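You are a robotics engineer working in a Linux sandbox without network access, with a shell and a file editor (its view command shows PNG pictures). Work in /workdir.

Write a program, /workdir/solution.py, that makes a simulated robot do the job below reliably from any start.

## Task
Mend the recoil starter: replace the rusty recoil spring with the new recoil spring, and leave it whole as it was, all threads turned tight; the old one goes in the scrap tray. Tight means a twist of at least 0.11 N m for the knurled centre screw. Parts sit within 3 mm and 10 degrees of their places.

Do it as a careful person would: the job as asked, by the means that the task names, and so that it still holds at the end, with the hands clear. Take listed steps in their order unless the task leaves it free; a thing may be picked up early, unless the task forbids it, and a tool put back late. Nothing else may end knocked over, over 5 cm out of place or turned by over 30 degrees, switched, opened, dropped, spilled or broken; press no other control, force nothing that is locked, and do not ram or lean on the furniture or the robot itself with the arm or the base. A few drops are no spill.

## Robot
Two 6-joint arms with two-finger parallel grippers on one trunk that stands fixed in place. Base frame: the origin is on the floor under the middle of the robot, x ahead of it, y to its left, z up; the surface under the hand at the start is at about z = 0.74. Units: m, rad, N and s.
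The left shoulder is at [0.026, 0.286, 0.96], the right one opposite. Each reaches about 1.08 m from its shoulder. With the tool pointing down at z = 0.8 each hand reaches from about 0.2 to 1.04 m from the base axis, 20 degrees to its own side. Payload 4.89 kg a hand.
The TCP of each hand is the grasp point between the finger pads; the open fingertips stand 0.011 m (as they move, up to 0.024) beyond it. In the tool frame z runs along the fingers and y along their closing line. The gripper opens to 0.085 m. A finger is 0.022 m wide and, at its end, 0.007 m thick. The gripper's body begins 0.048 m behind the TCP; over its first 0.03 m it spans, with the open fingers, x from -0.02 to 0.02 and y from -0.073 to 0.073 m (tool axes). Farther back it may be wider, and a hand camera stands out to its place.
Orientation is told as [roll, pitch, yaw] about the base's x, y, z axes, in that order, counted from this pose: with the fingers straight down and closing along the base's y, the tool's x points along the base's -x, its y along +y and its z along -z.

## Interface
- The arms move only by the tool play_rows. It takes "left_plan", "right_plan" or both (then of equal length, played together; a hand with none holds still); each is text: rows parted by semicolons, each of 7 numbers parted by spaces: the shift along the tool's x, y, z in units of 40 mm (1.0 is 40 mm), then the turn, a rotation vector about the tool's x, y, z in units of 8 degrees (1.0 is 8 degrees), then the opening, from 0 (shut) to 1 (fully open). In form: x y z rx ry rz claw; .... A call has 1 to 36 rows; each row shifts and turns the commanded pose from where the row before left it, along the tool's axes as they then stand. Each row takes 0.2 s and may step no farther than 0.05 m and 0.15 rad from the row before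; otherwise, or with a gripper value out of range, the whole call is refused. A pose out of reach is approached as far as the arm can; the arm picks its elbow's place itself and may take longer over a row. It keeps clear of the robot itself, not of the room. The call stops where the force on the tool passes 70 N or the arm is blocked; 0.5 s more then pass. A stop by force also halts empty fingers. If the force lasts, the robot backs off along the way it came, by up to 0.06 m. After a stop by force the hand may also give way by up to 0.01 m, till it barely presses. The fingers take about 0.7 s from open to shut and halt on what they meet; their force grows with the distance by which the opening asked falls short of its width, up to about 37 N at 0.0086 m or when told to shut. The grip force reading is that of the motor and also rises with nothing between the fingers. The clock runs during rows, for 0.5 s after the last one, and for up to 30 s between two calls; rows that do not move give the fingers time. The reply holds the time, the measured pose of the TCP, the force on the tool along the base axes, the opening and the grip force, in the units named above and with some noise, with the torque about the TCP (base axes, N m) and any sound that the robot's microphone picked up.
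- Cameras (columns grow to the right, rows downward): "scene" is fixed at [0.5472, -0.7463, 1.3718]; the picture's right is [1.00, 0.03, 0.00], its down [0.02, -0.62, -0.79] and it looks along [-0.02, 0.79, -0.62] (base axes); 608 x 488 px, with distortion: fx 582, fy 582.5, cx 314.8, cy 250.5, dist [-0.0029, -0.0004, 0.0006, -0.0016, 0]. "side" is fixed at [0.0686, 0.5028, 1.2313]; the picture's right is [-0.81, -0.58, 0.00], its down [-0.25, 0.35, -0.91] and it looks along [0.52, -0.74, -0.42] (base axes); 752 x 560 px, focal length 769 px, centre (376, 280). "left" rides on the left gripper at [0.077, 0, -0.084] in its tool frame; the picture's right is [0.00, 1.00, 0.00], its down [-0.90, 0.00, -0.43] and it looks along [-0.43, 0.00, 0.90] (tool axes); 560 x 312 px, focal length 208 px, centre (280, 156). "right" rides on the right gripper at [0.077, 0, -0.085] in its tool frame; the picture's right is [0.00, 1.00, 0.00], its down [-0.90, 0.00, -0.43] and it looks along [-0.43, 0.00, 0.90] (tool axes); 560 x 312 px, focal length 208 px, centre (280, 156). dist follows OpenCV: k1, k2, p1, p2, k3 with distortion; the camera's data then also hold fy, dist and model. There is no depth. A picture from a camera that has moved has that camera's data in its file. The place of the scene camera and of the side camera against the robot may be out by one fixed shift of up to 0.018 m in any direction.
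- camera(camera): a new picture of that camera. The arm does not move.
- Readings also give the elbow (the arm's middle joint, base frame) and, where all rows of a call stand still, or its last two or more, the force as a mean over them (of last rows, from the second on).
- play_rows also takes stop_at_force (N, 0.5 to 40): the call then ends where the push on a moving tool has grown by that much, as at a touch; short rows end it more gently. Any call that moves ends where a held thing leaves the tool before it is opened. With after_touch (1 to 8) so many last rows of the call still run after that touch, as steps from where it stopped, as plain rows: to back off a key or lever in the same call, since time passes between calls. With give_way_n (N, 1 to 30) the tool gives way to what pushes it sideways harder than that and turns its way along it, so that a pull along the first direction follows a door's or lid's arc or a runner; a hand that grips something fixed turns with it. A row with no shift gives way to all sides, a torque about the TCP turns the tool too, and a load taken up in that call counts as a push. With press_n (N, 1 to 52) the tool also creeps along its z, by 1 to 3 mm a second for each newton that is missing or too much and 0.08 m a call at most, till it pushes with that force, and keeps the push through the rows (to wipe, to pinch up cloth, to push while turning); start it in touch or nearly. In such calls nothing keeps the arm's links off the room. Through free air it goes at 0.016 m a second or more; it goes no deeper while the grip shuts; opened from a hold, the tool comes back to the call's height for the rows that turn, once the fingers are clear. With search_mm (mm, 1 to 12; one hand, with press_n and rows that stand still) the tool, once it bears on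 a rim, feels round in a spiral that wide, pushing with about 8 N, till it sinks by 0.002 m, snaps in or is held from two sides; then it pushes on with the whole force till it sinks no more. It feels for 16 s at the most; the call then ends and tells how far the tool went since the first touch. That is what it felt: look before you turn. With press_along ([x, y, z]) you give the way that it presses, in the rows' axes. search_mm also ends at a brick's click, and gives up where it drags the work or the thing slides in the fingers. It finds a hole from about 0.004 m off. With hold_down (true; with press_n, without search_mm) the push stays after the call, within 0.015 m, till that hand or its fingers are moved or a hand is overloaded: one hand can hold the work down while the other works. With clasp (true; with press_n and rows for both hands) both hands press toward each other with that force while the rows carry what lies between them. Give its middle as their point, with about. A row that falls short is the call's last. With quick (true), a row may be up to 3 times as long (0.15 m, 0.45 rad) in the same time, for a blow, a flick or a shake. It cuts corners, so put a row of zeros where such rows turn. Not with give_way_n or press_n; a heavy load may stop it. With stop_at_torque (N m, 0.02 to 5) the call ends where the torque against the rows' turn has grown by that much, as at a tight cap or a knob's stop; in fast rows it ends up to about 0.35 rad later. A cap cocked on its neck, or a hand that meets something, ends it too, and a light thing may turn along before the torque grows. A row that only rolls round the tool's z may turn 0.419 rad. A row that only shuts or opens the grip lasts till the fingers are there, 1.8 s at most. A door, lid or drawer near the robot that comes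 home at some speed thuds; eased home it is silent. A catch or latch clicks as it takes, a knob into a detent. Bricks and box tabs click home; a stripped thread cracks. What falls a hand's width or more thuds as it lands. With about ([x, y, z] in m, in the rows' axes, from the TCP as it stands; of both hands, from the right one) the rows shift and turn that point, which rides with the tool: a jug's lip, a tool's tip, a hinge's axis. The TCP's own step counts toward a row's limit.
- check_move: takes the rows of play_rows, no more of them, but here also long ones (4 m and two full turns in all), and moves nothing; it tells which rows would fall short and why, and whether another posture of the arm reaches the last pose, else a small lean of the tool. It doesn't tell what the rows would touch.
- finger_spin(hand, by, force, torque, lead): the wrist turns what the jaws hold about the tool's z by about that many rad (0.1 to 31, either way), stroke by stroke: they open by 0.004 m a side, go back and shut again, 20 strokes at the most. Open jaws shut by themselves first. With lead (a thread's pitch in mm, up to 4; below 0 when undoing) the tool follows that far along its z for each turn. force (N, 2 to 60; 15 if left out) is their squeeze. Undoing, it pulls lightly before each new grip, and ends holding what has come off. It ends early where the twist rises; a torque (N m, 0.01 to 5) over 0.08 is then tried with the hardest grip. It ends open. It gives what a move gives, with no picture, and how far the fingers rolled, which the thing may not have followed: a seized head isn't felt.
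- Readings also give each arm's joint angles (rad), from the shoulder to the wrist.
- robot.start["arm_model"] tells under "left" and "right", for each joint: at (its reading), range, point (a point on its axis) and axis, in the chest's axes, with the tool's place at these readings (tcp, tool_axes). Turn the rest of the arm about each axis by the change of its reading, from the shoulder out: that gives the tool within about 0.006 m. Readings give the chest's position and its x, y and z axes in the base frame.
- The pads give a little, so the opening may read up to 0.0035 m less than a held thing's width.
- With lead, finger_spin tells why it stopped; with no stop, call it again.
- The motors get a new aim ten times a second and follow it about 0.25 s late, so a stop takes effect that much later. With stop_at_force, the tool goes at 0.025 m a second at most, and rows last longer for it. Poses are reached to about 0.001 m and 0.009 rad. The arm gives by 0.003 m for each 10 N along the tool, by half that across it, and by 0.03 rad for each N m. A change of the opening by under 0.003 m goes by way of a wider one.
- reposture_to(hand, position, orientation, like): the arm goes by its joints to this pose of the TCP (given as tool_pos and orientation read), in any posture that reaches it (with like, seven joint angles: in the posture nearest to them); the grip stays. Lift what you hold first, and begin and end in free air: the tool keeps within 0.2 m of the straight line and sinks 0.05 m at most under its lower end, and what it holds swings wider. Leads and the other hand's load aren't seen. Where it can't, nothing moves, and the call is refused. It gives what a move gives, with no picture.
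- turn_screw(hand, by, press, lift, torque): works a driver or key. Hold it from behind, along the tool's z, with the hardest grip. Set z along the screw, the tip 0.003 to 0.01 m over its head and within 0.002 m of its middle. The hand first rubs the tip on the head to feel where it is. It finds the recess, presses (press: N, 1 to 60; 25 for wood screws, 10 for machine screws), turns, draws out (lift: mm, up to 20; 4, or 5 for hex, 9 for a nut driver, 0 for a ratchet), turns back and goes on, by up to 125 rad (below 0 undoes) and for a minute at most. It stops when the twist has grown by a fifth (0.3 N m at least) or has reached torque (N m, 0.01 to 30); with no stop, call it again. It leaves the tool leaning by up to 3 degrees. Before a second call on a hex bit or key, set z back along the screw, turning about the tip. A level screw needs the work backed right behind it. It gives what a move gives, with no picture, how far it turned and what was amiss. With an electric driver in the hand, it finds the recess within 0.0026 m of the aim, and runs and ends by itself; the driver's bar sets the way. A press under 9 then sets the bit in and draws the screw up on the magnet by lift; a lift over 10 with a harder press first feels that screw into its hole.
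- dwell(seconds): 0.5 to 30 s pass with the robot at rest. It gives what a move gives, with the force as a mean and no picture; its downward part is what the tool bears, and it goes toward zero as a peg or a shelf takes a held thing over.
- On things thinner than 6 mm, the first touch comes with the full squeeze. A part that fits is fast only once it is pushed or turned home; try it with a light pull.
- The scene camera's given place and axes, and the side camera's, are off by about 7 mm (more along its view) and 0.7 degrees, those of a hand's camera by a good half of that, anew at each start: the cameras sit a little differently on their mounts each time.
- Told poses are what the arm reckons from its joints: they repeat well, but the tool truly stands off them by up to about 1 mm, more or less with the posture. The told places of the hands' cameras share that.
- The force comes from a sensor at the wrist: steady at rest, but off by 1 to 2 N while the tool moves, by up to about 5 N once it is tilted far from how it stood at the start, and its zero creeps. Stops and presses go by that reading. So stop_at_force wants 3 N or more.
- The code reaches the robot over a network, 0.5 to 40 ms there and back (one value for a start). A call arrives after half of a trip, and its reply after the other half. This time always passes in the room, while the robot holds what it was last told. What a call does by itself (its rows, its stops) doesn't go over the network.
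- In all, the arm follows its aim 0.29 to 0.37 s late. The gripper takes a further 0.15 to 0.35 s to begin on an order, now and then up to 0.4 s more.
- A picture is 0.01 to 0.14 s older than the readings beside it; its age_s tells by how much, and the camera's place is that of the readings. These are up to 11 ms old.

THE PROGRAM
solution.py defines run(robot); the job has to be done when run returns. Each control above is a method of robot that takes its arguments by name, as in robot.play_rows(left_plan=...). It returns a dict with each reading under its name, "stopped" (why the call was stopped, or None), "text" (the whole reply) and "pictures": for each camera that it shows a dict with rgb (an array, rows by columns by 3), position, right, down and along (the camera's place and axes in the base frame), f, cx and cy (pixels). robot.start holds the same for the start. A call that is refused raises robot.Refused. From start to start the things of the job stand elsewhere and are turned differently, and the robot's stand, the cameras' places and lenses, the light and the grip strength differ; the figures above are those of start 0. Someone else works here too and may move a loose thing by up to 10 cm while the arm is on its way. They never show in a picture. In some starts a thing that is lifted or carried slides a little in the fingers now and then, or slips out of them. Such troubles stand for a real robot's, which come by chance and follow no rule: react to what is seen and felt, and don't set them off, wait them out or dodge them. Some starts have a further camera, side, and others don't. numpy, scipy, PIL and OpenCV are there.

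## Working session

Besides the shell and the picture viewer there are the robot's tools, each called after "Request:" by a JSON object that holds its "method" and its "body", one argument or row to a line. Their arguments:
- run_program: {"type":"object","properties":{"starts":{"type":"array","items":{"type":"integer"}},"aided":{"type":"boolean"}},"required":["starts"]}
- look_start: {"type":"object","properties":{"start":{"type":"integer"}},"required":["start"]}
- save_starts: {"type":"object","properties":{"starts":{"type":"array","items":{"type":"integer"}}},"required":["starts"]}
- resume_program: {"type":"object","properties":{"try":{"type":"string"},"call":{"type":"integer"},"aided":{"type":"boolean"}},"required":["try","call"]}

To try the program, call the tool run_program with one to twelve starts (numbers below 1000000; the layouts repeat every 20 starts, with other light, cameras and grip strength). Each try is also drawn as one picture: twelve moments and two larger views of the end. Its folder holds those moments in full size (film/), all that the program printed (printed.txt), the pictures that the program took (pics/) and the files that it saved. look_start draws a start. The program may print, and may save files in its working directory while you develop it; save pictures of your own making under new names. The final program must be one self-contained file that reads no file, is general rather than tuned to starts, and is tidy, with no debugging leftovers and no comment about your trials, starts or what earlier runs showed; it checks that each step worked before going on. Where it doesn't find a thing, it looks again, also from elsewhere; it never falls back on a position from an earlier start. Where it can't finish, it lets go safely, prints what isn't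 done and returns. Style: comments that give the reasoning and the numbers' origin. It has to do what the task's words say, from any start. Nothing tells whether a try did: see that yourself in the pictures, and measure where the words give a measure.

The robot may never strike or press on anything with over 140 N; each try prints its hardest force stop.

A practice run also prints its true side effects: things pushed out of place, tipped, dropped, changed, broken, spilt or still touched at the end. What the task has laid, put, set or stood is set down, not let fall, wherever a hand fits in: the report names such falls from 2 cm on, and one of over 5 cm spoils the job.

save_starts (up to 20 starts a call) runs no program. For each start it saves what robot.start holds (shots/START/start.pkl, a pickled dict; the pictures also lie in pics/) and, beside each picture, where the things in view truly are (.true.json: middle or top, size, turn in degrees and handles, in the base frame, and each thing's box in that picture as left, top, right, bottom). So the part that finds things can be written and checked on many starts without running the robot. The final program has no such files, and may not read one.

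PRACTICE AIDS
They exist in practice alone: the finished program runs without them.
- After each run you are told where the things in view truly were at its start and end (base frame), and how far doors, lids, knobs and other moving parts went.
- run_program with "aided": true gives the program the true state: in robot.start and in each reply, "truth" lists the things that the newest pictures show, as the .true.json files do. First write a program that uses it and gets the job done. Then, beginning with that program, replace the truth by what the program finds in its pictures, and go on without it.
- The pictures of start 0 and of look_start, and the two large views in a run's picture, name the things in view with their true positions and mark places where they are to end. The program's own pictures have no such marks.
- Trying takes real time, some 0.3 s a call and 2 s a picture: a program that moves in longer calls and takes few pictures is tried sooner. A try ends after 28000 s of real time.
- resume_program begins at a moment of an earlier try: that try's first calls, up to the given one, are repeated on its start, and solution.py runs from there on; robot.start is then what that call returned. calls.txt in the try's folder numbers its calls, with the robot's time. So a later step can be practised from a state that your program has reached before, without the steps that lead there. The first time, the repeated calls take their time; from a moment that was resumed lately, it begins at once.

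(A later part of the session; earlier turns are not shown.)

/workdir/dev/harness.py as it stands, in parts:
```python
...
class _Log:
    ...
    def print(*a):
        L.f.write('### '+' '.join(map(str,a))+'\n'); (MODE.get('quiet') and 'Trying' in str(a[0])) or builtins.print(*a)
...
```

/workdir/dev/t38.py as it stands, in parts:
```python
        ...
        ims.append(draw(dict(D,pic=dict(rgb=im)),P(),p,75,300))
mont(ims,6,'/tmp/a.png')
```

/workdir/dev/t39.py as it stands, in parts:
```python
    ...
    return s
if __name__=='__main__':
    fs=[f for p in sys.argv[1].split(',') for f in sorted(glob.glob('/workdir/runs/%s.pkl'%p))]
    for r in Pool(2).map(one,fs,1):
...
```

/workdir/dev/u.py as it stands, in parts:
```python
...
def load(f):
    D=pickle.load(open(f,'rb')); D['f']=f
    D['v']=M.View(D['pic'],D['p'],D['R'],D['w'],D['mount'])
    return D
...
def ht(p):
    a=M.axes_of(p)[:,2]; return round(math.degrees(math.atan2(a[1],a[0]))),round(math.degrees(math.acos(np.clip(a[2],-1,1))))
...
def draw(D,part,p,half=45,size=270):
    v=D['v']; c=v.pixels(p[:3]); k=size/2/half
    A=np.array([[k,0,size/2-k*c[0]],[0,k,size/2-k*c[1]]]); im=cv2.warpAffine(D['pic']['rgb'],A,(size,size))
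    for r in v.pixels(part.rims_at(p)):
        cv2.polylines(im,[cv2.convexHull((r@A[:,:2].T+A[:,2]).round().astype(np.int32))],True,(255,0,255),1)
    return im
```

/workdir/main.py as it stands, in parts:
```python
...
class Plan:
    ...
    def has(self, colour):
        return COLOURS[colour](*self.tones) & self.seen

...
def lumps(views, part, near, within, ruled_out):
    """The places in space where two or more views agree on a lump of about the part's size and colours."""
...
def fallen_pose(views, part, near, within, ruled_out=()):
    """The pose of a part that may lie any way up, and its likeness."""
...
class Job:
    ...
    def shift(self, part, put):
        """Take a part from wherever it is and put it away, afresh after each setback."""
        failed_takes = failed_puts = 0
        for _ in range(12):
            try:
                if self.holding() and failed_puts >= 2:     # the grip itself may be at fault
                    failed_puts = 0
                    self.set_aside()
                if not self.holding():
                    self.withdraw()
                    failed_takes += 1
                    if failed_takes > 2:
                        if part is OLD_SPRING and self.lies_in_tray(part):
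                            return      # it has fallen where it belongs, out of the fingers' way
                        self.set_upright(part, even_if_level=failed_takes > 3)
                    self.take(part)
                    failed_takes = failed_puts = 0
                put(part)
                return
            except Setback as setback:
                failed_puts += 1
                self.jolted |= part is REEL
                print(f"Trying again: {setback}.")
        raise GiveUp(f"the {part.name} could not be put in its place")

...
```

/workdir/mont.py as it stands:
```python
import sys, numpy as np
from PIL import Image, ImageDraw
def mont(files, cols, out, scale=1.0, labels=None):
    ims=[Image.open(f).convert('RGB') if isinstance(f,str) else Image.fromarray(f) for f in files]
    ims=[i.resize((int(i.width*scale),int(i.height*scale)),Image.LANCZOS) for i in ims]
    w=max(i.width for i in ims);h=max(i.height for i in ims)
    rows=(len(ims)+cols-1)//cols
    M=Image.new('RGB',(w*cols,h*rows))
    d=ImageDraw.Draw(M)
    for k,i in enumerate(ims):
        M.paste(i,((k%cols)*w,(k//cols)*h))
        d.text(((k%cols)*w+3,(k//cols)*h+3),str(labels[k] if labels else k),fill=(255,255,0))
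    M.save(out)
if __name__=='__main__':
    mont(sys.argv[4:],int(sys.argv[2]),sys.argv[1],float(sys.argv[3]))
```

```bash
cd /workdir; for s in 306 307 308 309; do echo == $s; grep '###' runs/065_start$s/log.txt | sed 's/new spring//; s/Trying again://; s/### //; s/views 3//' | grep -v 'does not stand' | cut -c1-130; done
```

```text
== 306
CYCLE call 159 off 12 -> r 40 z779 tilt 90
FALLEN 178   like 0.68 err [5.5, 1.1, 0.9] slant [-171.0, 107.0] true [35.0, 20.0] z779 tilt 90
FALLEN 184   like 0.74 err [3.9, 1.4, 1.1] slant [-166.0, 100.0] true [35.0, 20.0] z779 tilt 90
 the  does not lift freely.
FALLEN 208   like 0.67 err [2.7, 1.2, 0.3] slant [-162.0, 99.0] true [41.0, 18.0] z779 tilt 90
 the  does not lift freely.
FALLEN 226   like 0.67 err [0.2, 1.5, 0.3] slant [-160.0, 93.0] true [43.0, 16.0] z779 tilt 90
 the  does not lift freely.
FALLEN 243   like 0.59 err [0.8, 0.3, 0.3] slant [168.0, 93.0] true [43.0, -8.0] z779 tilt 90
 the  is not in the fingers.
FALLEN 259   like 0.66 err [7.0, 1.5, 2.3] slant [-176.0, 112.0] true [46.0, 3.0] z779 tilt 90
 the  is not in the fingers.
Stopped: the hand is caught. Not done: cycle(j,NEW_SPRING,4,0.006,0.055,0.2).
== 307
CYCLE call 165 off 54 -> r 43 z778 tilt 54
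FALLEN 184   like 0.76 err [-1.1, 0.4, -0.8] slant [-11.0, 57.0] true [-42.0, 9.0] z778 tilt 54
CYCLE call 239 off 34 -> r 44 z778 tilt 58
FALLEN 258   like 0.73 err [-0.5, 0.4, -0.3] slant [-85.0, 60.0] true [-3.0, 44.0] z778 tilt 58
CYCLE call 317 off 36 -> r 33 z770 tilt 157
FALLEN 336   like 0.81 err [0.8, 1.4, 3.2] slant [-117.0, 141.0] true [22.0, 24.0] z770 tilt 157
 the  does not lift freely.
FALLEN 360   like 0.72 err [-0.6, 0.9, 2.1] slant [58.0, 91.0] true [22.0, 41.0] z779 tilt 90
 the  does not lift freely.
FALLEN 379   like 0.76 err [-0.4, 0.3, 0.0] slant [-165.0, 92.0] true [39.0, 18.0] z779 tilt 90
FALLEN 385   like 0.49 err [138.2, -67.6, -20.5] slant [-171.0, 150.0] true [39.0, 18.0] z779 tilt 90
FALLEN 393   like 0.54 err [-127.4, -279.3, -12.2] slant [-94.0, 106.0] true [39.0, 18.0] z779 tilt 90
FALLEN 400   like 0.56 err [-176.5, -129.7, -13.9] slant [47.0, 55.0] true [39.0, 18.0] z779 tilt 90
FALLEN 406   like 0.61 err [-171.0, -154.5, -14.4] slant [175.0, 127.0] true [39.0, 18.0] z779 tilt 90
 the fingers stopped short of the .
FALLEN 419   like 0.63 err [-132.7, -271.3, -12.8] slant [-82.0, 88.0] true [39.0, 18.0] z779 tilt 90
FALLEN 425   like 0.63 err [-172.0, -153.8, -15.2] slant [179.0, 132.0] true [39.0, 18.0] z779 tilt 90
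FALLEN 431   like 0.62 err [-133.9, -270.5, -11.7] slant [-80.0, 86.0] true [39.0, 18.0] z779 tilt 90
FALLEN 437   like 0.50 err [-133.4, -282.1, -8.2] slant [-59.0, 136.0] true [39.0, 18.0] z779 tilt 90
FALLEN 445   like 0.54 err [166.1, -281.4, -28.8] slant [-80.0, 172.0] true [39.0, 18.0] z779 tilt 90
FALLEN 445   like 0.54 err [-130.2, -287.5, -18.6] slant [-49.0, 147.0] true [39.0, 18.0] z779 tilt 90
FALLEN 452   like 0.45 err [-141.7, -282.8, -12.3] slant [-17.0, 113.0] true [39.0, 18.0] z779 tilt 90
FALLEN 452   like 0.52 err [-23.9, -287.7, -12.3] slant [0.0, 105.0] true [39.0, 18.0] z779 tilt 90
FALLEN 458   like 0.62 err [142.3, -190.7, -2.0] slant [64.0, 116.0] true [39.0, 18.0] z779 tilt 90
FALLEN 465   like 0.57 err [-134.2, -350.5, -14.5] slant [-65.0, 127.0] true [39.0, 18.0] z779 tilt 90
FALLEN 472   like 0.59 err [-214.5, -205.0, -12.4] slant [76.0, 69.0] true [39.0, 18.0] z779 tilt 90
FALLEN 478   like 0.61 err [-174.8, -150.1, -15.1] slant [-170.0, 142.0] true [39.0, 18.0] z779 tilt 90
FALLEN 484   like 0.64 err [-134.1, -268.4, -12.0] slant [-83.0, 77.0] true [39.0, 18.0] z779 tilt 90
FALLEN 490   like 0.50 err [-133.9, -281.8, -6.9] slant [-61.0, 134.0] true [39.0, 18.0] z779 tilt 90
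FALLEN 490   like 0.74 err [10.0, 0.4, -12.7] slant [94.0, 119.0] true [39.0, 18.0] z779 tilt 90
FALLEN 496   like 0.51 err [137.8, -71.6, -20.6] slant [178.0, 150.0] true [39.0, 18.0] z779 tilt 90
FALLEN 496   like 0.61 err [-132.6, -288.1, -16.7] slant [-45.0, 138.0] true [39.0, 18.0] z779 tilt 90
FALLEN 502   like 0.47 err [-143.4, -285.0, -12.4] slant [-8.0, 108.0] true [39.0, 18.0] z779 tilt 90
FALLEN 509   like 0.62 err [-238.1, -149.5, -16.5] slant [4.0, 137.0] true [39.0, 18.0] z779 tilt 90
FALLEN 516   like 0.58 err [-173.4, -154.1, -17.8] slant [177.0, 142.0] true [39.0, 18.0] z779 tilt 90
FALLEN 522   like 0.64 err [-133.7, -271.4, -12.7] slant [-80.0, 87.0] true [39.0, 18.0] z779 tilt 90
FALLEN 528   like 0.48 err [-134.2, -281.3, -5.2] slant [-61.0, 133.0] true [39.0, 18.0] z779 tilt 90
FALLEN 528   like 0.62 err [-238.6, -151.6, -15.1] slant [7.0, 131.0] true [39.0, 18.0] z779 tilt 90
FALLEN 534   like 0.61 err [-171.6, -154.2, -15.2] slant [177.0, 134.0] true [39.0, 18.0] z779 tilt 90
FALLEN 540   like 0.63 err [-134.3, -271.0, -12.1] slant [-80.0, 87.0] true [39.0, 18.0] z779 tilt 90
FALLEN 546   like 0.62 err [-171.6, -154.6, -15.4] slant [179.0, 132.0] true [39.0, 18.0] z779 tilt 90
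FALLEN 552   like 0.63 err [-133.5, -271.9, -12.9] slant [-81.0, 89.0] true [39.0, 18.0] z779 tilt 90
FALLEN 552   like 0.62 err [-239.2, -151.4, -12.9] slant [19.0, 116.0] true [39.0, 18.0] z779 tilt 90
FALLEN 558   like 0.62 err [-171.6, -153.5, -15.8] slant [-179.0, 134.0] true [39.0, 18.0] z779 tilt 90
FALLEN 564   like 0.63 err [-132.6, -270.9, -12.7] slant [-79.0, 87.0] true [39.0, 18.0] z779 tilt 90
FALLEN 570   like 0.63 err [-171.7, -153.5, -15.2] slant [180.0, 131.0] true [39.0, 18.0] z779 tilt 90
FALLEN 576   like 0.62 err [-135.1, -270.1, -11.3] slant [-81.0, 84.0] true [39.0, 18.0] z779 tilt 90
FALLEN 583   like 0.64 err [-234.1, -160.5, -18.4] slant [-0.0, 143.0] true [39.0, 18.0] z779 tilt 90
FALLEN 590   like 0.61 err [-175.5, -149.5, -11.1] slant [-176.0, 138.0] true [39.0, 18.0] z779 tilt 90
FALLEN 596   like 0.63 err [-133.0, -268.4, -12.2] slant [-84.0, 76.0] true [39.0, 18.0] z779 tilt 90
FALLEN 602   like 0.49 err [-133.4, -282.0, -7.1] slant [-61.0, 134.0] true [39.0, 18.0] z779 tilt 90
FALLEN 602   like 0.63 err [-237.2, -155.3, -13.2] slant [-67.0, 119.0] true [39.0, 18.0] z779 tilt 90
FALLEN 608   like 0.58 err [-172.6, -151.7, -16.8] slant [178.0, 138.0] true [39.0, 18.0] z779 tilt 90
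FALLEN 614   like 0.63 err [-132.8, -270.1, -12.4] slant [-81.0, 83.0] true [39.0, 18.0] z779 tilt 90
FALLEN 620   like 0.46 err [-142.1, -282.9, -12.5] slant [-12.0, 112.0] true [39.0, 18.0] z779 tilt 90
FALLEN 620   like 0.63 err [-237.2, -155.3, -13.2] slant [-67.0, 119.0] true [39.0, 18.0] z779 tilt 90
FALLEN 626   like 0.60 err [-173.2, -152.0, -16.3] slant [-179.0, 137.0] true [39.0, 18.0] z779 tilt 90
FALLEN 632   like 0.63 err [-134.3, -270.4, -12.5] slant [-81.0, 84.0] true [39.0, 18.0] z779 tilt 90
FALLEN 638   like 0.49 err [-133.9, -282.1, -7.5] slant [-62.0, 137.0] true [39.0, 18.0] z779 tilt 90
FALLEN 645   like 0.52 err [143.2, -221.7, -18.1] slant [172.0, 143.0] true [39.0, 18.0] z779 tilt 90
FALLEN 645   like 0.50 err [143.2, -283.5, -12.5] slant [9.0, 67.0] true [39.0, 18.0] z779 tilt 90
FALLEN 645   like 0.51 err [-15.7, -358.7, -14.3] slant [167.0, 127.0] true [39.0, 18.0] z779 tilt 90
FALLEN 652   like 0.48 err [166.2, -281.1, -31.3] slant [-152.0, 177.0] true [39.0, 18.0] z779 tilt 90
FALLEN 659   like 0.60 err [-129.5, -253.7, 4.1] slant [94.0, 157.0] true [39.0, 18.0] z779 tilt 90
FALLEN 666   like 0.55 err [-232.0, -151.7, -12.9] slant [4.0, 144.0] true [39.0, 18.0] z779 tilt 90
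FALLEN 672   like 0.60 err [-172.1, -152.9, -16.1] slant [175.0, 135.0] true [39.0, 18.0] z779 tilt 90
FALLEN 678   like 0.64 err [-133.0, -271.4, -12.4] slant [-79.0, 87.0] true [39.0, 18.0] z779 tilt 90
FALLEN 684   like 0.46 err [-140.6, -281.6, -12.6] slant [-18.0, 114.0] true [39.0, 18.0] z779 tilt 90
FALLEN 684   like 0.60 err [-129.5, -253.7, 4.1] slant [94.0, 157.0] true [39.0, 18.0] z779 tilt 90
FALLEN 690   like 0.60 err [-170.9, -151.7, -17.6] slant [-180.0, 140.0] true [39.0, 18.0] z779 tilt 90
FALLEN 696   like 0.63 err [-133.4, -269.7, -10.6] slant [-79.0, 85.0] true [39.0, 18.0] z779 tilt 90
FALLEN 702   like 0.49 err [-133.7, -282.3, -8.3] slant [-58.0, 136.0] true [39.0, 18.0] z779 tilt 90
FALLEN 702   like 0.60 err [-129.5, -253.7, 4.1] slant [94.0, 157.0] true [39.0, 18.0] z779 tilt 90
FALLEN 708   like 0.62 err [-171.2, -152.5, -15.5] slant [175.0, 133.0] true [39.0, 18.0] z779 tilt 90
FALLEN 714   like 0.63 err [-133.9, -271.0, -12.3] slant [-79.0, 85.0] true [39.0, 18.0] z779 tilt 90
FALLEN 720   like 0.63 err [-172.0, -153.7, -14.6] slant [178.0, 128.0] true [39.0, 18.0] z779 tilt 90
FALLEN 726   like 0.64 err [-133.1, -271.8, -12.8] slant [-80.0, 89.0] true [39.0, 18.0] z779 tilt 90
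FALLEN 733   like 0.57 err [-338.5, -198.7, -22.0] slant [-9.0, 154.0] true [39.0, 18.0] z779 tilt 90
FALLEN 740   like 0.53 err [-240.4, -126.9, -12.7] slant [-43.0, 93.0] true [39.0, 18.0] z779 tilt 90
FALLEN 746   like 0.60 err [-171.6, -153.5, -15.5] slant [175.0, 132.0] true [39.0, 18.0] z779 tilt 90
FALLEN 752   like 0.62 err [-133.6, -271.6, -12.8] slant [-81.0, 88.0] true [39.0, 18.0] z779 tilt 90
FALLEN 758   like 0.49 err [-133.1, -282.2, -7.4] slant [-58.0, 137.0] true [39.0, 18.0] z779 tilt 90
FALLEN 758   like 0.42 err [-319.3, -10.5, -14.6] slant [-1.0, 128.0] true [39.0, 18.0] z779 tilt 90
FALLEN 764   like 0.40 err [-339.4, 101.5, -12.3] slant [167.0, 101.0] true [39.0, 18.0] z779 tilt 90
FALLEN 770   like 0.36 err [-343.2, -14.3, -12.2] slant [-168.0, 105.0] true [39.0, 18.0] z779 tilt 90
FALLEN 776   like 0.40 err [-340.5, 78.5, -7.7] slant [-178.0, 110.0] true [39.0, 18.0] z779 tilt 90
FALLEN 782   like 0.36 err [-337.9, 167.6, -13.1] slant [-1.0, 89.0] true [39.0, 18.0] z779 tilt 90
FALLEN 782   like 0.47 err [-129.9, -374.5, -14.7] slant [89.0, 129.0] true [39.0, 18.0] z779 tilt 90
FALLEN 788   like 0.63 err [-218.4, -205.2, -11.6] slant [70.0, 67.0] true [39.0, 18.0] z779 tilt 90
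FALLEN 794   like 0.60 err [-174.7, -150.3, -15.7] slant [-172.0, 142.0] true [39.0, 18.0] z779 tilt 90
FALLEN 800   like 0.62 err [-132.3, -268.8, -12.3] slant [-83.0, 76.0] true [39.0, 18.0] z779 tilt 90
FALLEN 806   like 0.63 err [-171.6, -152.9, -15.7] slant [179.0, 134.0] true [39.0, 18.0] z779 tilt 90
FALLEN 813   like 0.69 err [-102.5, -84.4, -12.1] slant [30.0, 107.0] true [39.0, 18.0] z779 tilt 90
FALLEN 820   like 0.58 err [-34.4, -273.9, -11.3] slant [-86.0, 103.0] true [39.0, 18.0] z779 tilt 90
FALLEN 826   like 0.45 err [-20.8, -279.5, -16.2] slant [-124.0, 135.0] true [39.0, 18.0] z779 tilt 90
FALLEN 826   like 0.58 err [-173.2, -149.0, -16.5] slant [175.0, 136.0] true [39.0, 18.0] z779 tilt 90
FALLEN 832   like 0.57 err [-236.1, -151.0, -15.9] slant [-4.0, 134.0] true [39.0, 18.0] z779 tilt 90
FALLEN 838   like 0.60 err [-171.6, -155.0, -15.2] slant [179.0, 131.0] true [39.0, 18.0] z779 tilt 90
FALLEN 844   like 0.63 err [-133.4, -271.5, -12.8] slant [-80.0, 88.0] true [39.0, 18.0] z779 tilt 90
FALLEN 850   like 0.50 err [-133.3, -281.0, -5.5] slant [-61.0, 134.0] true [39.0, 18.0] z779 tilt 90
FALLEN 850   like 0.50 err [-16.0, -361.1, -13.5] slant [163.0, 121.0] true [39.0, 18.0] z779 tilt 90
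FALLEN 856   like 0.50 err [140.4, -286.7, -13.7] slant [4.0, 57.0] true [39.0, 18.0] z779 tilt 90
Stopped: the  is nowhere to be seen within reach. Not done: cycle(j,NEW_SPRING,4,0.006,0.055,0.2).
== 308
CYCLE call 155 off 15 -> r 44 z778 tilt 126
FALLEN 174   like 0.86 err [-2.9, 2.7, 1.3] slant [-62.0, 109.0] true [22.0, -38.0] z778 tilt 126
FALLEN 202   like 0.96 err [-0.6, 1.1, 4.1] slant [127.0, 172.0] true [-199.0, -185.0] z746 tilt 180
FALLEN 221   like 0.87 err [-1.1, 0.9, 1.0] slant [-34.0, 1.0] true [-199.0, -156.0] z747 tilt 0
CYCLE call 265 off 9 -> r 32 z770 tilt 155
FALLEN 284   like 0.90 err [-1.8, 1.4, 5.1] slant [-87.0, 143.0] true [-8.0, -31.0] z770 tilt 155
 the  is not in the fingers.
FALLEN 310   like 0.91 err [-1.6, 1.4, 4.3] slant [-80.0, 144.0] true [-1.0, -32.0] z770 tilt 161
 the  does not lift freely.
FALLEN 327   like 0.89 err [-0.6, 1.4, 4.5] slant [-82.0, 145.0] true [-1.0, -32.0] z769 tilt 160
 the  does not lift freely.
FALLEN 344   like 0.89 err [-1.6, 1.5, 4.2] slant [-79.0, 142.0] true [0.0, -32.0] z770 tilt 156
 the  is not in the fingers.
FALLEN 362   like 0.92 err [-1.7, 2.3, 3.2] slant [-53.0, 138.0] true [6.0, -32.0] z772 tilt 152
 the  does not lift freely.
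FALLEN 381   like 0.88 err [-0.9, 1.9, 4.2] slant [-78.0, 143.0] true [0.0, -33.0] z770 tilt 156
 the  does not lift freely.
FALLEN 400   like 0.90 err [-0.6, 1.3, 4.5] slant [-73.0, 141.0] true [-1.0, -32.0] z771 tilt 157
 the  is not in the fingers.
FALLEN 417   like 0.89 err [-1.3, 1.9, 3.3] slant [-98.0, 155.0] true [-5.0, -32.0] z766 tilt 172
FALLEN 438   like 0.96 err [-0.8, 0.1, 3.5] slant [174.0, 171.0] true [-199.0, -174.0] z747 tilt 179
FALLEN 459   like 0.88 err [-0.9, 1.1, 0.8] slant [-78.0, 3.0] true [-199.0, -156.0] z747 tilt 0
CYCLE call 497 off 40 -> r 32 z771 tilt 27
FALLEN 516   like 0.81 err [-0.4, 0.0, -0.1] slant [-25.0, 29.0] true [-30.0, 11.0] z771 tilt 27
FALLEN 522   like 0.84 err [-0.4, 0.7, 0.0] slant [-27.0, 30.0] true [-30.0, 11.0] z771 tilt 27
 the  is not in the fingers.
FALLEN 548   like 0.88 err [-0.8, 1.1, 0.6] slant [0.0, 2.0] true [-201.0, -198.0] z747 tilt 0
CYCLE call 590 off 30 -> r 33 z785 tilt 62
FALLEN 609   like 0.74 err [-1.5, -0.7, 0.4] slant [142.0, 63.0] true [12.0, 31.0] z785 tilt 62
 the  is not in the fingers.
FALLEN 633   like 0.78 err [-1.2, 0.6, 1.0] slant [11.0, 4.0] true [28.0, 18.0] z763 tilt 2
 the  does not lift freely.
FALLEN 652   like 0.80 err [-0.9, -0.3, 0.8] slant [-22.0, 9.0] true [32.0, -8.0] z763 tilt 3
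 the fingers stopped short of the .
FALLEN 667   like 0.80 err [-0.6, -0.1, 0.4] slant [-17.0, 6.0] true [32.0, -8.0] z763 tilt 3
 the fingers stopped short of the .
FALLEN 682   like 0.81 err [-0.9, -0.2, 0.4] slant [-12.0, 6.0] true [32.0, -8.0] z763 tilt 3
 the fingers stopped short of the .
FALLEN 697   like 0.80 err [-0.9, -0.1, -0.1] slant [-26.0, 6.0] true [32.0, -8.0] z763 tilt 3
 the fingers stopped short of the .
FALLEN 710   like 0.81 err [-1.2, -0.1, 1.1] slant [-24.0, 8.0] true [32.0, -8.0] z763 tilt 3
 the  is not in the fingers.
FALLEN 729   like 0.87 err [-0.5, 0.4, 1.3] slant [-168.0, 2.0] true [-199.0, -186.0] z747 tilt 0
The starter is mended, and the rusty spring is in the scrap tray.
== 309
CYCLE call 155 off 10 -> r 32 z772 tilt 152
FALLEN 174   like 0.88 err [-2.7, 0.1, 3.6] slant [-0.0, 137.0] true [29.0, -14.0] z772 tilt 152
 the  is not in the fingers.
FALLEN 199   like 0.86 err [-1.8, 2.0, 4.5] slant [-57.0, 146.0] true [27.0, -18.0] z770 tilt 159
 the  does not lift freely.
FALLEN 218   like 0.91 err [-1.7, 1.7, 3.9] slant [-58.0, 143.0] true [31.0, -10.0] z772 tilt 156
 the  is not in the fingers.
FALLEN 235   like 0.89 err [-2.3, -0.4, 4.0] slant [20.0, 143.0] true [32.0, -4.0] z771 tilt 155
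 the  is not in the fingers.
FALLEN 251   like 0.89 err [-2.4, -0.6, 4.2] slant [25.0, 142.0] true [30.0, -10.0] z772 tilt 155
FALLEN 272   like 0.94 err [0.3, 0.2, 2.4] slant [99.0, 176.0] true [-203.0, -120.0] z746 tilt 180
FALLEN 293   like 0.89 err [-0.6, -0.5, 0.7] slant [-105.0, 3.0] true [-201.0, -93.0] z747 tilt 0
 the  is not in the fingers.
CYCLE call 349 off 51 -> r 44 z779 tilt 60
FALLEN 368   like 0.77 err [-1.1, -0.5, 1.2] slant [167.0, 119.0] true [-43.0, 11.0] z779 tilt 60
 something is in the way.
FALLEN 387   like 0.70 err [-2.5, 0.2, -0.7] slant [166.0, 115.0] true [-43.0, 11.0] z779 tilt 60
 the fingers stopped short of the .
FALLEN 400   like 0.71 err [-1.7, 0.4, 0.5] slant [162.0, 117.0] true [-43.0, 11.0] z779 tilt 60
 the  does not lift freely.
FALLEN 417   like 0.88 err [0.4, -0.3, 0.0] slant [-66.0, 89.0] true [-23.0, 39.0] z779 tilt 90
FALLEN 423   like 0.79 err [-0.4, -1.0, 4.6] slant [-64.0, 85.0] true [-23.0, 39.0] z779 tilt 90
 the  is not in the fingers.
FALLEN 439   like 0.74 err [-0.2, -0.4, 4.7] slant [133.0, 96.0] true [-31.0, 34.0] z779 tilt 90
 the  does not lift freely.
FALLEN 458   like 0.55 err [143.2, -119.6, -12.6] slant [-87.0, 112.0] true [-6.0, 43.0] z779 tilt 90
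FALLEN 464   like 0.52 err [114.5, -265.9, -12.9] slant [-105.0, 92.0] true [-6.0, 43.0] z779 tilt 90
FALLEN 470   like 0.60 err [22.4, -368.1, -0.6] slant [-85.0, 117.0] true [-6.0, 43.0] z779 tilt 90
FALLEN 476   like 0.58 err [113.7, -267.7, -23.3] slant [107.0, 158.0] true [-6.0, 43.0] z779 tilt 90
FALLEN 484   like 0.55 err [-83.4, -310.0, -14.9] slant [-71.0, 135.0] true [-6.0, 43.0] z779 tilt 90
FALLEN 491   like 0.45 err [-94.4, -305.6, -13.0] slant [-17.0, 118.0] true [-6.0, 43.0] z779 tilt 90
FALLEN 491   like 0.54 err [-84.1, -306.8, -12.8] slant [-91.0, 116.0] true [-6.0, 43.0] z779 tilt 90
FALLEN 497   like 0.44 err [23.0, -308.9, -23.9] slant [-22.0, 160.0] true [-6.0, 43.0] z779 tilt 90
FALLEN 503   like 0.45 err [25.9, -306.4, -16.1] slant [-151.0, 135.0] true [-6.0, 43.0] z779 tilt 90
FALLEN 503   like 0.52 err [-83.5, -309.2, -19.7] slant [101.0, 168.0] true [-6.0, 43.0] z779 tilt 90
FALLEN 509   like 0.41 err [-70.4, -387.6, -16.5] slant [-80.0, 137.0] true [-6.0, 43.0] z779 tilt 90
FALLEN 515   like 0.60 err [-247.4, -313.6, 24.4] slant [93.0, 100.0] true [-6.0, 43.0] z779 tilt 90
FALLEN 521   like 0.57 err [-88.8, -383.3, -18.5] slant [-49.0, 144.0] true [-6.0, 43.0] z779 tilt 90
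FALLEN 527   like 0.58 err [-255.0, -313.7, 24.7] slant [99.0, 98.0] true [-6.0, 43.0] z779 tilt 90
FALLEN 534   like 0.63 err [-84.9, -298.0, -10.4] slant [-78.0, 81.0] true [-6.0, 43.0] z779 tilt 90
FALLEN 541   like 0.45 err [24.1, -304.5, -19.2] slant [-108.0, 146.0] true [-6.0, 43.0] z779 tilt 90
FALLEN 547   like 0.51 err [111.2, -263.8, -23.2] slant [144.0, 158.0] true [-6.0, 43.0] z779 tilt 90
FALLEN 553   like 0.60 err [20.0, -372.5, -2.9] slant [-96.0, 117.0] true [-6.0, 43.0] z779 tilt 90
FALLEN 559   like 0.58 err [113.6, -269.2, -21.7] slant [50.0, 154.0] true [-6.0, 43.0] z779 tilt 90
FALLEN 559   like 0.60 err [-82.9, -310.1, -18.8] slant [-97.0, 145.0] true [-6.0, 43.0] z779 tilt 90
FALLEN 565   like 0.44 err [17.7, -308.4, -12.3] slant [6.0, 108.0] true [-6.0, 43.0] z779 tilt 90
FALLEN 571   like 0.45 err [18.3, -299.8, -14.3] slant [-99.0, 127.0] true [-6.0, 43.0] z779 tilt 90
FALLEN 571   like 0.60 err [-82.9, -310.1, -18.8] slant [-97.0, 145.0] true [-6.0, 43.0] z779 tilt 90
FALLEN 577   like 0.44 err [17.4, -307.8, -16.9] slant [38.0, 138.0] true [-6.0, 43.0] z779 tilt 90
FALLEN 583   like 0.45 err [19.7, -301.2, -14.6] slant [-103.0, 130.0] true [-6.0, 43.0] z779 tilt 90
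FALLEN 590   like 0.64 err [-197.0, 53.1, -16.4] slant [-8.0, 137.0] true [-6.0, 43.0] z779 tilt 90
FALLEN 597   like 0.60 err [-133.2, 51.9, -17.0] slant [180.0, 139.0] true [-6.0, 43.0] z779 tilt 90
FALLEN 603   like 0.58 err [-130.5, 49.8, -14.3] slant [178.0, 127.0] true [-6.0, 43.0] z779 tilt 90
 the fingers stopped short of the .
FALLEN 616   like 0.74 err [0.2, 0.4, 0.5] slant [93.0, 91.0] true [-6.0, 43.0] z779 tilt 90
FALLEN 622   like 0.76 err [-0.1, -0.8, 0.6] slant [91.0, 92.0] true [-6.0, 43.0] z779 tilt 90
 the  does not lift freely.
FALLEN 641   like 0.79 err [1.0, 0.4, 0.2] slant [59.0, 89.0] true [18.0, 41.0] z779 tilt 90
 the  does not lift freely.
FALLEN 658   like 0.70 err [-0.6, -0.0, -0.0] slant [80.0, 89.0] true [8.0, 46.0] z779 tilt 90
 the  does not lift freely.
FALLEN 675   like 0.84 err [0.7, -0.3, 0.3] slant [33.0, 90.0] true [36.0, 27.0] z779 tilt 90
 the  does not lift freely.
FALLEN 693   like 0.73 err [2.3, -0.2, -0.9] slant [179.0, 101.0] true [43.0, 0.0] z779 tilt 90
FALLEN 699   like 0.54 err [96.3, -92.9, -20.9] slant [25.0, 151.0] true [43.0, 0.0] z779 tilt 90
FALLEN 705   like 0.58 err [-26.2, -259.5, -12.3] slant [-147.0, 103.0] true [43.0, 0.0] z779 tilt 90
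FALLEN 711   like 0.45 err [-24.7, -263.1, -16.6] slant [-139.0, 137.0] true [43.0, 0.0] z779 tilt 90
FALLEN 719   like 0.52 err [-132.8, -264.4, -12.8] slant [-93.0, 116.0] true [43.0, 0.0] z779 tilt 90
FALLEN 726   like 0.43 err [-34.1, -261.4, -14.6] slant [56.0, 128.0] true [43.0, 0.0] z779 tilt 90
FALLEN 732   like 0.45 err [-22.0, -264.8, -15.9] slant [-160.0, 134.0] true [43.0, 0.0] z779 tilt 90
FALLEN 732   like 0.54 err [-32.1, -267.7, -16.0] slant [-69.0, 135.0] true [43.0, 0.0] z779 tilt 90
FALLEN 738   like 0.50 err [63.7, -220.7, -26.5] slant [147.0, 166.0] true [43.0, 0.0] z779 tilt 90
FALLEN 744   like 0.61 err [-28.8, -329.2, -0.9] slant [-91.0, 103.0] true [43.0, 0.0] z779 tilt 90
FALLEN 750   like 0.58 err [65.2, -223.8, -25.5] slant [111.0, 164.0] true [43.0, 0.0] z779 tilt 90
FALLEN 756   like 0.61 err [-29.4, -330.4, -3.8] slant [-94.0, 113.0] true [43.0, 0.0] z779 tilt 90
FALLEN 756   like 0.59 err [60.1, -215.5, -12.3] slant [-22.0, 99.0] true [43.0, 0.0] z779 tilt 90
FALLEN 762   like 0.57 err [-34.2, -347.6, -12.3] slant [-88.0, 76.0] true [43.0, 0.0] z779 tilt 90
FALLEN 768   like 0.46 err [-20.7, -347.3, -14.7] slant [159.0, 128.0] true [43.0, 0.0] z779 tilt 90
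FALLEN 775   like 0.60 err [-133.8, -258.6, -12.9] slant [-79.0, 88.0] true [43.0, 0.0] z779 tilt 90
FALLEN 782   like 0.46 err [-20.0, -264.1, -18.7] slant [-162.0, 145.0] true [43.0, 0.0] z779 tilt 90
FALLEN 788   like 0.50 err [61.1, -223.3, -22.4] slant [162.0, 156.0] true [43.0, 0.0] z779 tilt 90
FALLEN 794   like 0.61 err [-29.3, -329.4, -3.0] slant [-95.0, 116.0] true [43.0, 0.0] z779 tilt 90
FALLEN 800   like 0.59 err [64.0, -226.7, -19.6] slant [120.0, 148.0] true [43.0, 0.0] z779 tilt 90
FALLEN 800   like 0.56 err [-40.0, -337.5, -15.1] slant [-77.0, 131.0] true [43.0, 0.0] z779 tilt 90
FALLEN 806   like 0.43 err [-25.7, -343.5, -13.4] slant [-8.0, 121.0] true [43.0, 0.0] z779 tilt 90
FALLEN 806   like 0.56 err [-40.0, -337.5, -15.1] slant [-77.0, 131.0] true [43.0, 0.0] z779 tilt 90
FALLEN 812   like 0.45 err [-23.4, -349.7, -16.6] slant [144.0, 137.0] true [43.0, 0.0] z779 tilt 90
FALLEN 819   like 0.61 err [-237.6, 60.6, -18.8] slant [-149.0, 145.0] true [43.0, 0.0] z779 tilt 90
FALLEN 826   like 0.59 err [-182.0, 97.4, -18.0] slant [-173.0, 142.0] true [43.0, 0.0] z779 tilt 90
FALLEN 832   like 0.61 err [-178.9, 92.2, -14.0] slant [176.0, 125.0] true [43.0, 0.0] z779 tilt 90
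 the fingers stopped short of the .
FALLEN 845   like 0.59 err [-178.7, 92.3, -13.6] slant [178.0, 124.0] true [43.0, 0.0] z779 tilt 90
 the fingers stopped short of the .
Stopped: the  cannot be set upright. Not done: cycle(j,NEW_SPRING,4,0.006,0.055,0.2).
```

```bash
cd /workdir; grep -v DET runs/065_start306/log.txt | sed -n '/FALLEN 184/,$p' | grep 'reach_for>move\|close_on\|lift\|withdraw\|FALLEN' | sed 's/cycle>set_upright>//; s/turn_over>//; s/take_fallen>//; s/HELD new r//; s/stopped in row.*changed.*/STOP/' | cut -c1-190 | tail -32; echo;  grep -v DET runs/065_start308/log.txt | sed -n '/FALLEN 284/,/FALLEN 362/p' | grep 'reach_for>move\|close_on\|lift\|FALLEN' | sed 's/cycle>set_upright>//; s/turn_over>//; s/take_fallen>//; s/HELD new r//; s/stopped in row.*changed.*/STOP/' | cut -c1-190
```

```text
### Trying again: the new spring does not lift freely.
199  538.5 withdraw>move_to_height>move p[600.9, 203.4, 799.7] o[0.02, -0.0, -1.22] w22.3 F[-0.4, -1.4, 1.2]  true[-14.1, 2.1, 19.6] est[-12.2, 1.0, 18.2] tilt 91/100 !! STOP
200  540.0 withdraw>let_go>grip p[600.9, 203.4, 799.8] o[0.02, -0.0, -1.25] w36.7 F[0.5, 0.3, -0.5]
201  544.5 withdraw>move_to_height>move p[601.2, 204.1, 879.8] o[0.01, -0.0, -1.25] w36.7 F[0.4, 0.0, -0.4]
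### FALLEN 208 new spring views 3 like 0.67 err [2.7, 1.2, 0.3] slant [-162.0, 99.0] true [41.0, 18.0] z779 tilt 90
214  570.8 reach_for>move p[599.7, 201.9, 799.3] o[-0.0, 0.0, -1.26] w34.8 F[0.0, 0.1, 1.0] !! STOP
215  576.5 close_on>grip p[602.0, 202.3, 799.6] o[0.0, 0.0, -1.23] w22.1 F[7.2, -0.2, -0.1]
216  577.7 carry>lift>move_to_height>move p[602.2, 202.1, 799.7] o[-0.0, 0.0, -1.21] w21.6 F[1.2, -0.9, -1.2]  true[-14.7, 1.9, 19.7] est[-13.2, 3.6, 19.3] tilt 91/99 !! STOP
### Trying again: the new spring does not lift freely.
217  578.7 withdraw>move_to_height>move p[602.2, 202.0, 799.7] o[0.0, 0.0, -1.2] w21.6 F[-0.6, -0.9, 1.0]  true[-14.6, 1.8, 19.6] est[-13.2, 3.6, 19.3] tilt 91/99 !! STOP
218  580.0 withdraw>let_go>grip p[602.2, 202.1, 799.8] o[-0.0, 0.0, -1.23] w36.0 F[0.4, 0.0, -0.3]
219  584.5 withdraw>move_to_height>move p[601.6, 202.3, 879.3] o[0.0, 0.0, -1.23] w36.0 F[-0.5, 0.9, 0.0]
### FALLEN 226 new spring views 3 like 0.67 err [0.2, 1.5, 0.3] slant [-160.0, 93.0] true [43.0, 16.0] z779 tilt 90
231  610.7 reach_for>move p[603.4, 187.1, 795.2] o[-0.01, -0.0, -2.0] w60.5 F[0.2, 0.1, 0.2]
232  616.4 close_on>grip p[614.2, 182.1, 797.8] o[0.03, -0.0, -1.98] w25.2 F[31.5, -20.0, -2.7]
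233  617.5 carry>lift>move_to_height>move p[614.2, 181.7, 797.9] o[0.03, -0.0, -1.95] w24.5 F[6.0, -3.8, -3.7]  true[-16.4, -0.7, 19.0] est[5.2, -8.2, 18.3] tilt 90/90 !! STOP
### Trying again: the new spring does not lift freely.
234  618.6 withdraw>move_to_height>move p[614.3, 181.6, 797.9] o[0.03, -0.01, -1.93] w24.0 F[0.7, -4.5, 0.3]  true[-17.1, -0.8, 19.1] est[5.2, -8.2, 18.3] tilt 90/90 !! STOP
235  620.9 withdraw>let_go>grip p[614.0, 181.1, 798.1] o[0.03, -0.01, -1.92] w38.4 F[0.2, 0.5, -0.3] !! left hand out of reach, approached as far as the arm can: row 1 (row 1: the arm can't 
236  625.4 withdraw>move_to_height>move p[612.8, 182.6, 879.4] o[0.03, -0.01, -1.92] w38.4 F[-0.4, 0.0, -0.8]
### FALLEN 243 new spring views 3 like 0.59 err [0.8, 0.3, 0.3] slant [168.0, 93.0] true [43.0, -8.0] z779 tilt 90
248  647.2 reach_for>move p[604.1, 162.6, 795.4] o[0.0, 0.0, 2.14] w60.5 F[-0.3, 0.2, 0.5]
249  652.9 close_on>grip p[609.6, 167.7, 797.7] o[-0.01, 0.0, 2.09] w35.3 F[14.5, 16.3, 3.5]
250  654.1 carry>lift>move_to_height>move p[610.6, 169.1, 798.2] o[-0.02, 0.0, 2.03] w31.2 F[4.5, 6.8, -0.6]  true[-1.3, -2.1, 19.2] est[6.1, 3.1, 18.4] tilt 90/90 !! STOP
251  655.4 withdraw>let_go>grip p[609.2, 167.4, 798.0] o[-0.02, 0.0, 2.08] w46.1 F[0.3, 0.2, 0.6]
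252  659.9 withdraw>move_to_height>move p[609.7, 168.0, 879.8] o[-0.02, 0.0, 2.08] w46.1 F[0.5, -0.5, -0.4]
### FALLEN 259 new spring views 3 like 0.66 err [7.0, 1.5, 2.3] slant [-176.0, 112.0] true [46.0, 3.0] z779 tilt 90
264  691.8 reach_for>move p[626.0, 175.0, 796.3] o[-0.0, 0.0, -3.07] w66.0 F[0.2, -0.3, 0.0]
265  693.8 close_on>grip p[632.7, 173.5, 798.7] o[0.01, 0.02, -3.07] w0.0 F[19.8, -6.6, 1.8]
266  695.7 withdraw>let_go>grip p[632.8, 173.5, 798.7] o[0.01, 0.03, -3.07] w30.0 F[-0.9, -0.2, -0.3]
267  696.8 withdraw>move_to_height>move p[631.1, 174.6, 799.4] o[0.01, 0.02, -3.08] w30.0 F[0.8, 0.2, -0.7] !! STOP
268  701.3 finish>withdraw>move_to_height>move p[630.9, 173.0, 878.8] o[0.01, 0.01, -3.08] w30.0 F[-0.2, 0.0, 0.2]

### FALLEN 284 new spring views 3 like 0.90 err [-1.8, 1.4, 5.1] slant [-87.0, 143.0] true [-8.0, -31.0] z770 tilt 155
298  704.7 reach_for>move p[499.3, 203.3, 792.7] o[-0.0, 0.01, -1.52] w66.5 F[0.3, 0.0, 0.3] !! STOP
299  706.8 close_on>grip p[498.0, 202.7, 796.9] o[0.0, 0.0, -1.53] w30.8 F[-5.1, -1.2, 11.4]
300  708.1 carry>lift>move_to_height>move p[493.8, 200.9, 799.8] o[-0.04, 0.01, -1.57] w21.9 F[-11.1, -3.5, 7.6]  true[-9.1, 15.2, 23.0] est[-8.4, 0.7, 16.6] tilt 160/143 !! STOP
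### FALLEN 310 new spring views 3 like 0.91 err [-1.6, 1.4, 4.3] slant [-80.0, 144.0] true [-1.0, -32.0] z770 tilt 161
315  737.9 reach_for>move p[494.0, 187.3, 789.7] o[-0.0, 0.0, 0.17] w63.9 F[-0.1, 0.6, -0.3]
316  743.5 close_on>grip p[496.0, 176.4, 793.9] o[-0.01, 0.0, 0.15] w39.6 F[5.1, -33.0, 6.4]
317  744.6 carry>lift>move_to_height>move p[496.2, 174.3, 795.3] o[0.01, 0.0, 0.15] w36.0 F[0.9, -12.4, 1.2]  true[-13.6, 15.3, 21.1] est[-12.1, 15.3, 14.1] tilt 160/145 !! STOP
### Trying again: the new spring does not lift freely.
### FALLEN 327 new spring views 3 like 0.89 err [-0.6, 1.4, 4.5] slant [-82.0, 145.0] true [-1.0, -32.0] z769 tilt 160
332  778.1 reach_for>move p[506.0, 202.2, 788.1] o[-0.0, -0.0, -1.42] w66.0 F[-0.3, -0.5, -0.2]
333  779.9 close_on>grip p[505.2, 202.1, 788.3] o[0.0, -0.0, -1.43] w50.8 F[-0.6, 0.7, -0.1]
334  781.0 carry>lift>move_to_height>move p[505.5, 203.6, 789.3] o[0.01, -0.0, -1.42] w50.0 F[-1.6, 4.2, 1.8]  true[-12.2, 1.1, 13.0] est[-9.1, 0.3, 9.6] tilt 154/145 !! STOP
### Trying again: the new spring does not lift freely.
### FALLEN 344 new spring views 3 like 0.89 err [-1.6, 1.5, 4.2] slant [-79.0, 142.0] true [0.0, -32.0] z770 tilt 156
351  814.6 reach_for>move p[505.3, 201.8, 788.7] o[0.01, 0.0, -1.37] w66.5 F[-0.5, 0.0, -0.2]
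352  816.5 close_on>grip p[504.9, 202.6, 788.8] o[0.0, 0.01, -1.37] w50.3 F[-1.4, 2.3, -0.4]
353  818.0 carry>lift>move_to_height>move p[507.0, 200.4, 804.6] o[0.01, 0.0, -1.38] w0.0 F[3.3, -6.8, 10.0]  true[-9.9, 5.1, 27.5] est[-9.4, -0.2, 9.4] tilt 152/142 !! stopped in row 5 (lef
### FALLEN 362 new spring views 3 like 0.92 err [-1.7, 2.3, 3.2] slant [-53.0, 138.0] true [6.0, -32.0] z772 tilt 152
```

```bash
cd /workdir/dev; cat > t40.py <<'E'
from u import *
def get(f):
    name,near,within,nv,t=pickle.load(open(f,'rb')); d=f[:f.rindex('/')]; n=int(f[-7:-4])
    cs=[c for c in sorted(glob.glob(d+'/c*.pkl')) if int(c[-7:-4])<=n][-3:]
    Ds=[load(c) for c in cs]
    return Ds,near,within,t
if __name__=='__main__':
  ims=[]
  for f in ('065_start307/f385','065_start309/f458','065_start309/f368','065_start306/f259'):
    Ds,near,within,t=get('/workdir/runs/%s.pkl'%f); vs=[D['v'] for D in Ds]; part=M.NEW_SPRING
    print(f,t['centre'],[l.round(3).tolist() for l in M.lumps(vs,part,near,within,())])
    p,a=M.fallen_pose(vs,part,np.array(t['centre']),0.05); print(a,ht(p))
    ims+=[draw(D,part,p,50,260) for D in Ds]
    for D in Ds:
        v=D['v']; D2=dict(D,pic=dict(rgb=np.uint8(np.dstack([v.has['shiny']*255,(v.glare>0)*120,v.has['blue']*255]))))
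        ims.append(draw(D2,part,p,50,260))
  mont(ims,6,'/tmp/a.png')
E
python3 t40.py
```

```text
065_start307/f385 [0.699, 0.188, 0.779] [[0.855, 0.12, 0.746], [0.855, 0.16, 0.746], [0.855, 0.264, 0.786], [0.855, 0.2, 0.786], [0.817, 0.254, 0.826], [0.821, 0.18, 0.806]]
0.7902207905929447 (15, 91)
065_start309/f458 [0.554, 0.213, 0.779] [[0.47, 0.349, 0.746], [0.684, 0.111, 0.776], [0.684, 0.179, 0.796], [0.684, 0.277, 0.816], [0.384, 0.223, 0.746], [0.43, 0.271, 0.756]]
0.8245781580436661 (91, 91)
065_start309/f368 [0.517, 0.181, 0.779] [[0.655, 0.095, 0.806], [0.469, 0.329, 0.776], [0.355, 0.245, 0.766], [0.511, 0.181, 0.786], [0.423, 0.281, 0.756], [0.423, 0.241, 0.816]]
0.7679188328314914 (167, 119)
065_start306/f259 [0.606, 0.173, 0.779] [[0.761, 0.09, 0.776], [0.761, 0.144, 0.796], [0.761, 0.2, 0.826], [0.607, 0.174, 0.796], [0.461, 0.23, 0.816], [0.693, 0.012, 0.806]]
0.6598455249958093 (-177, 112)
```

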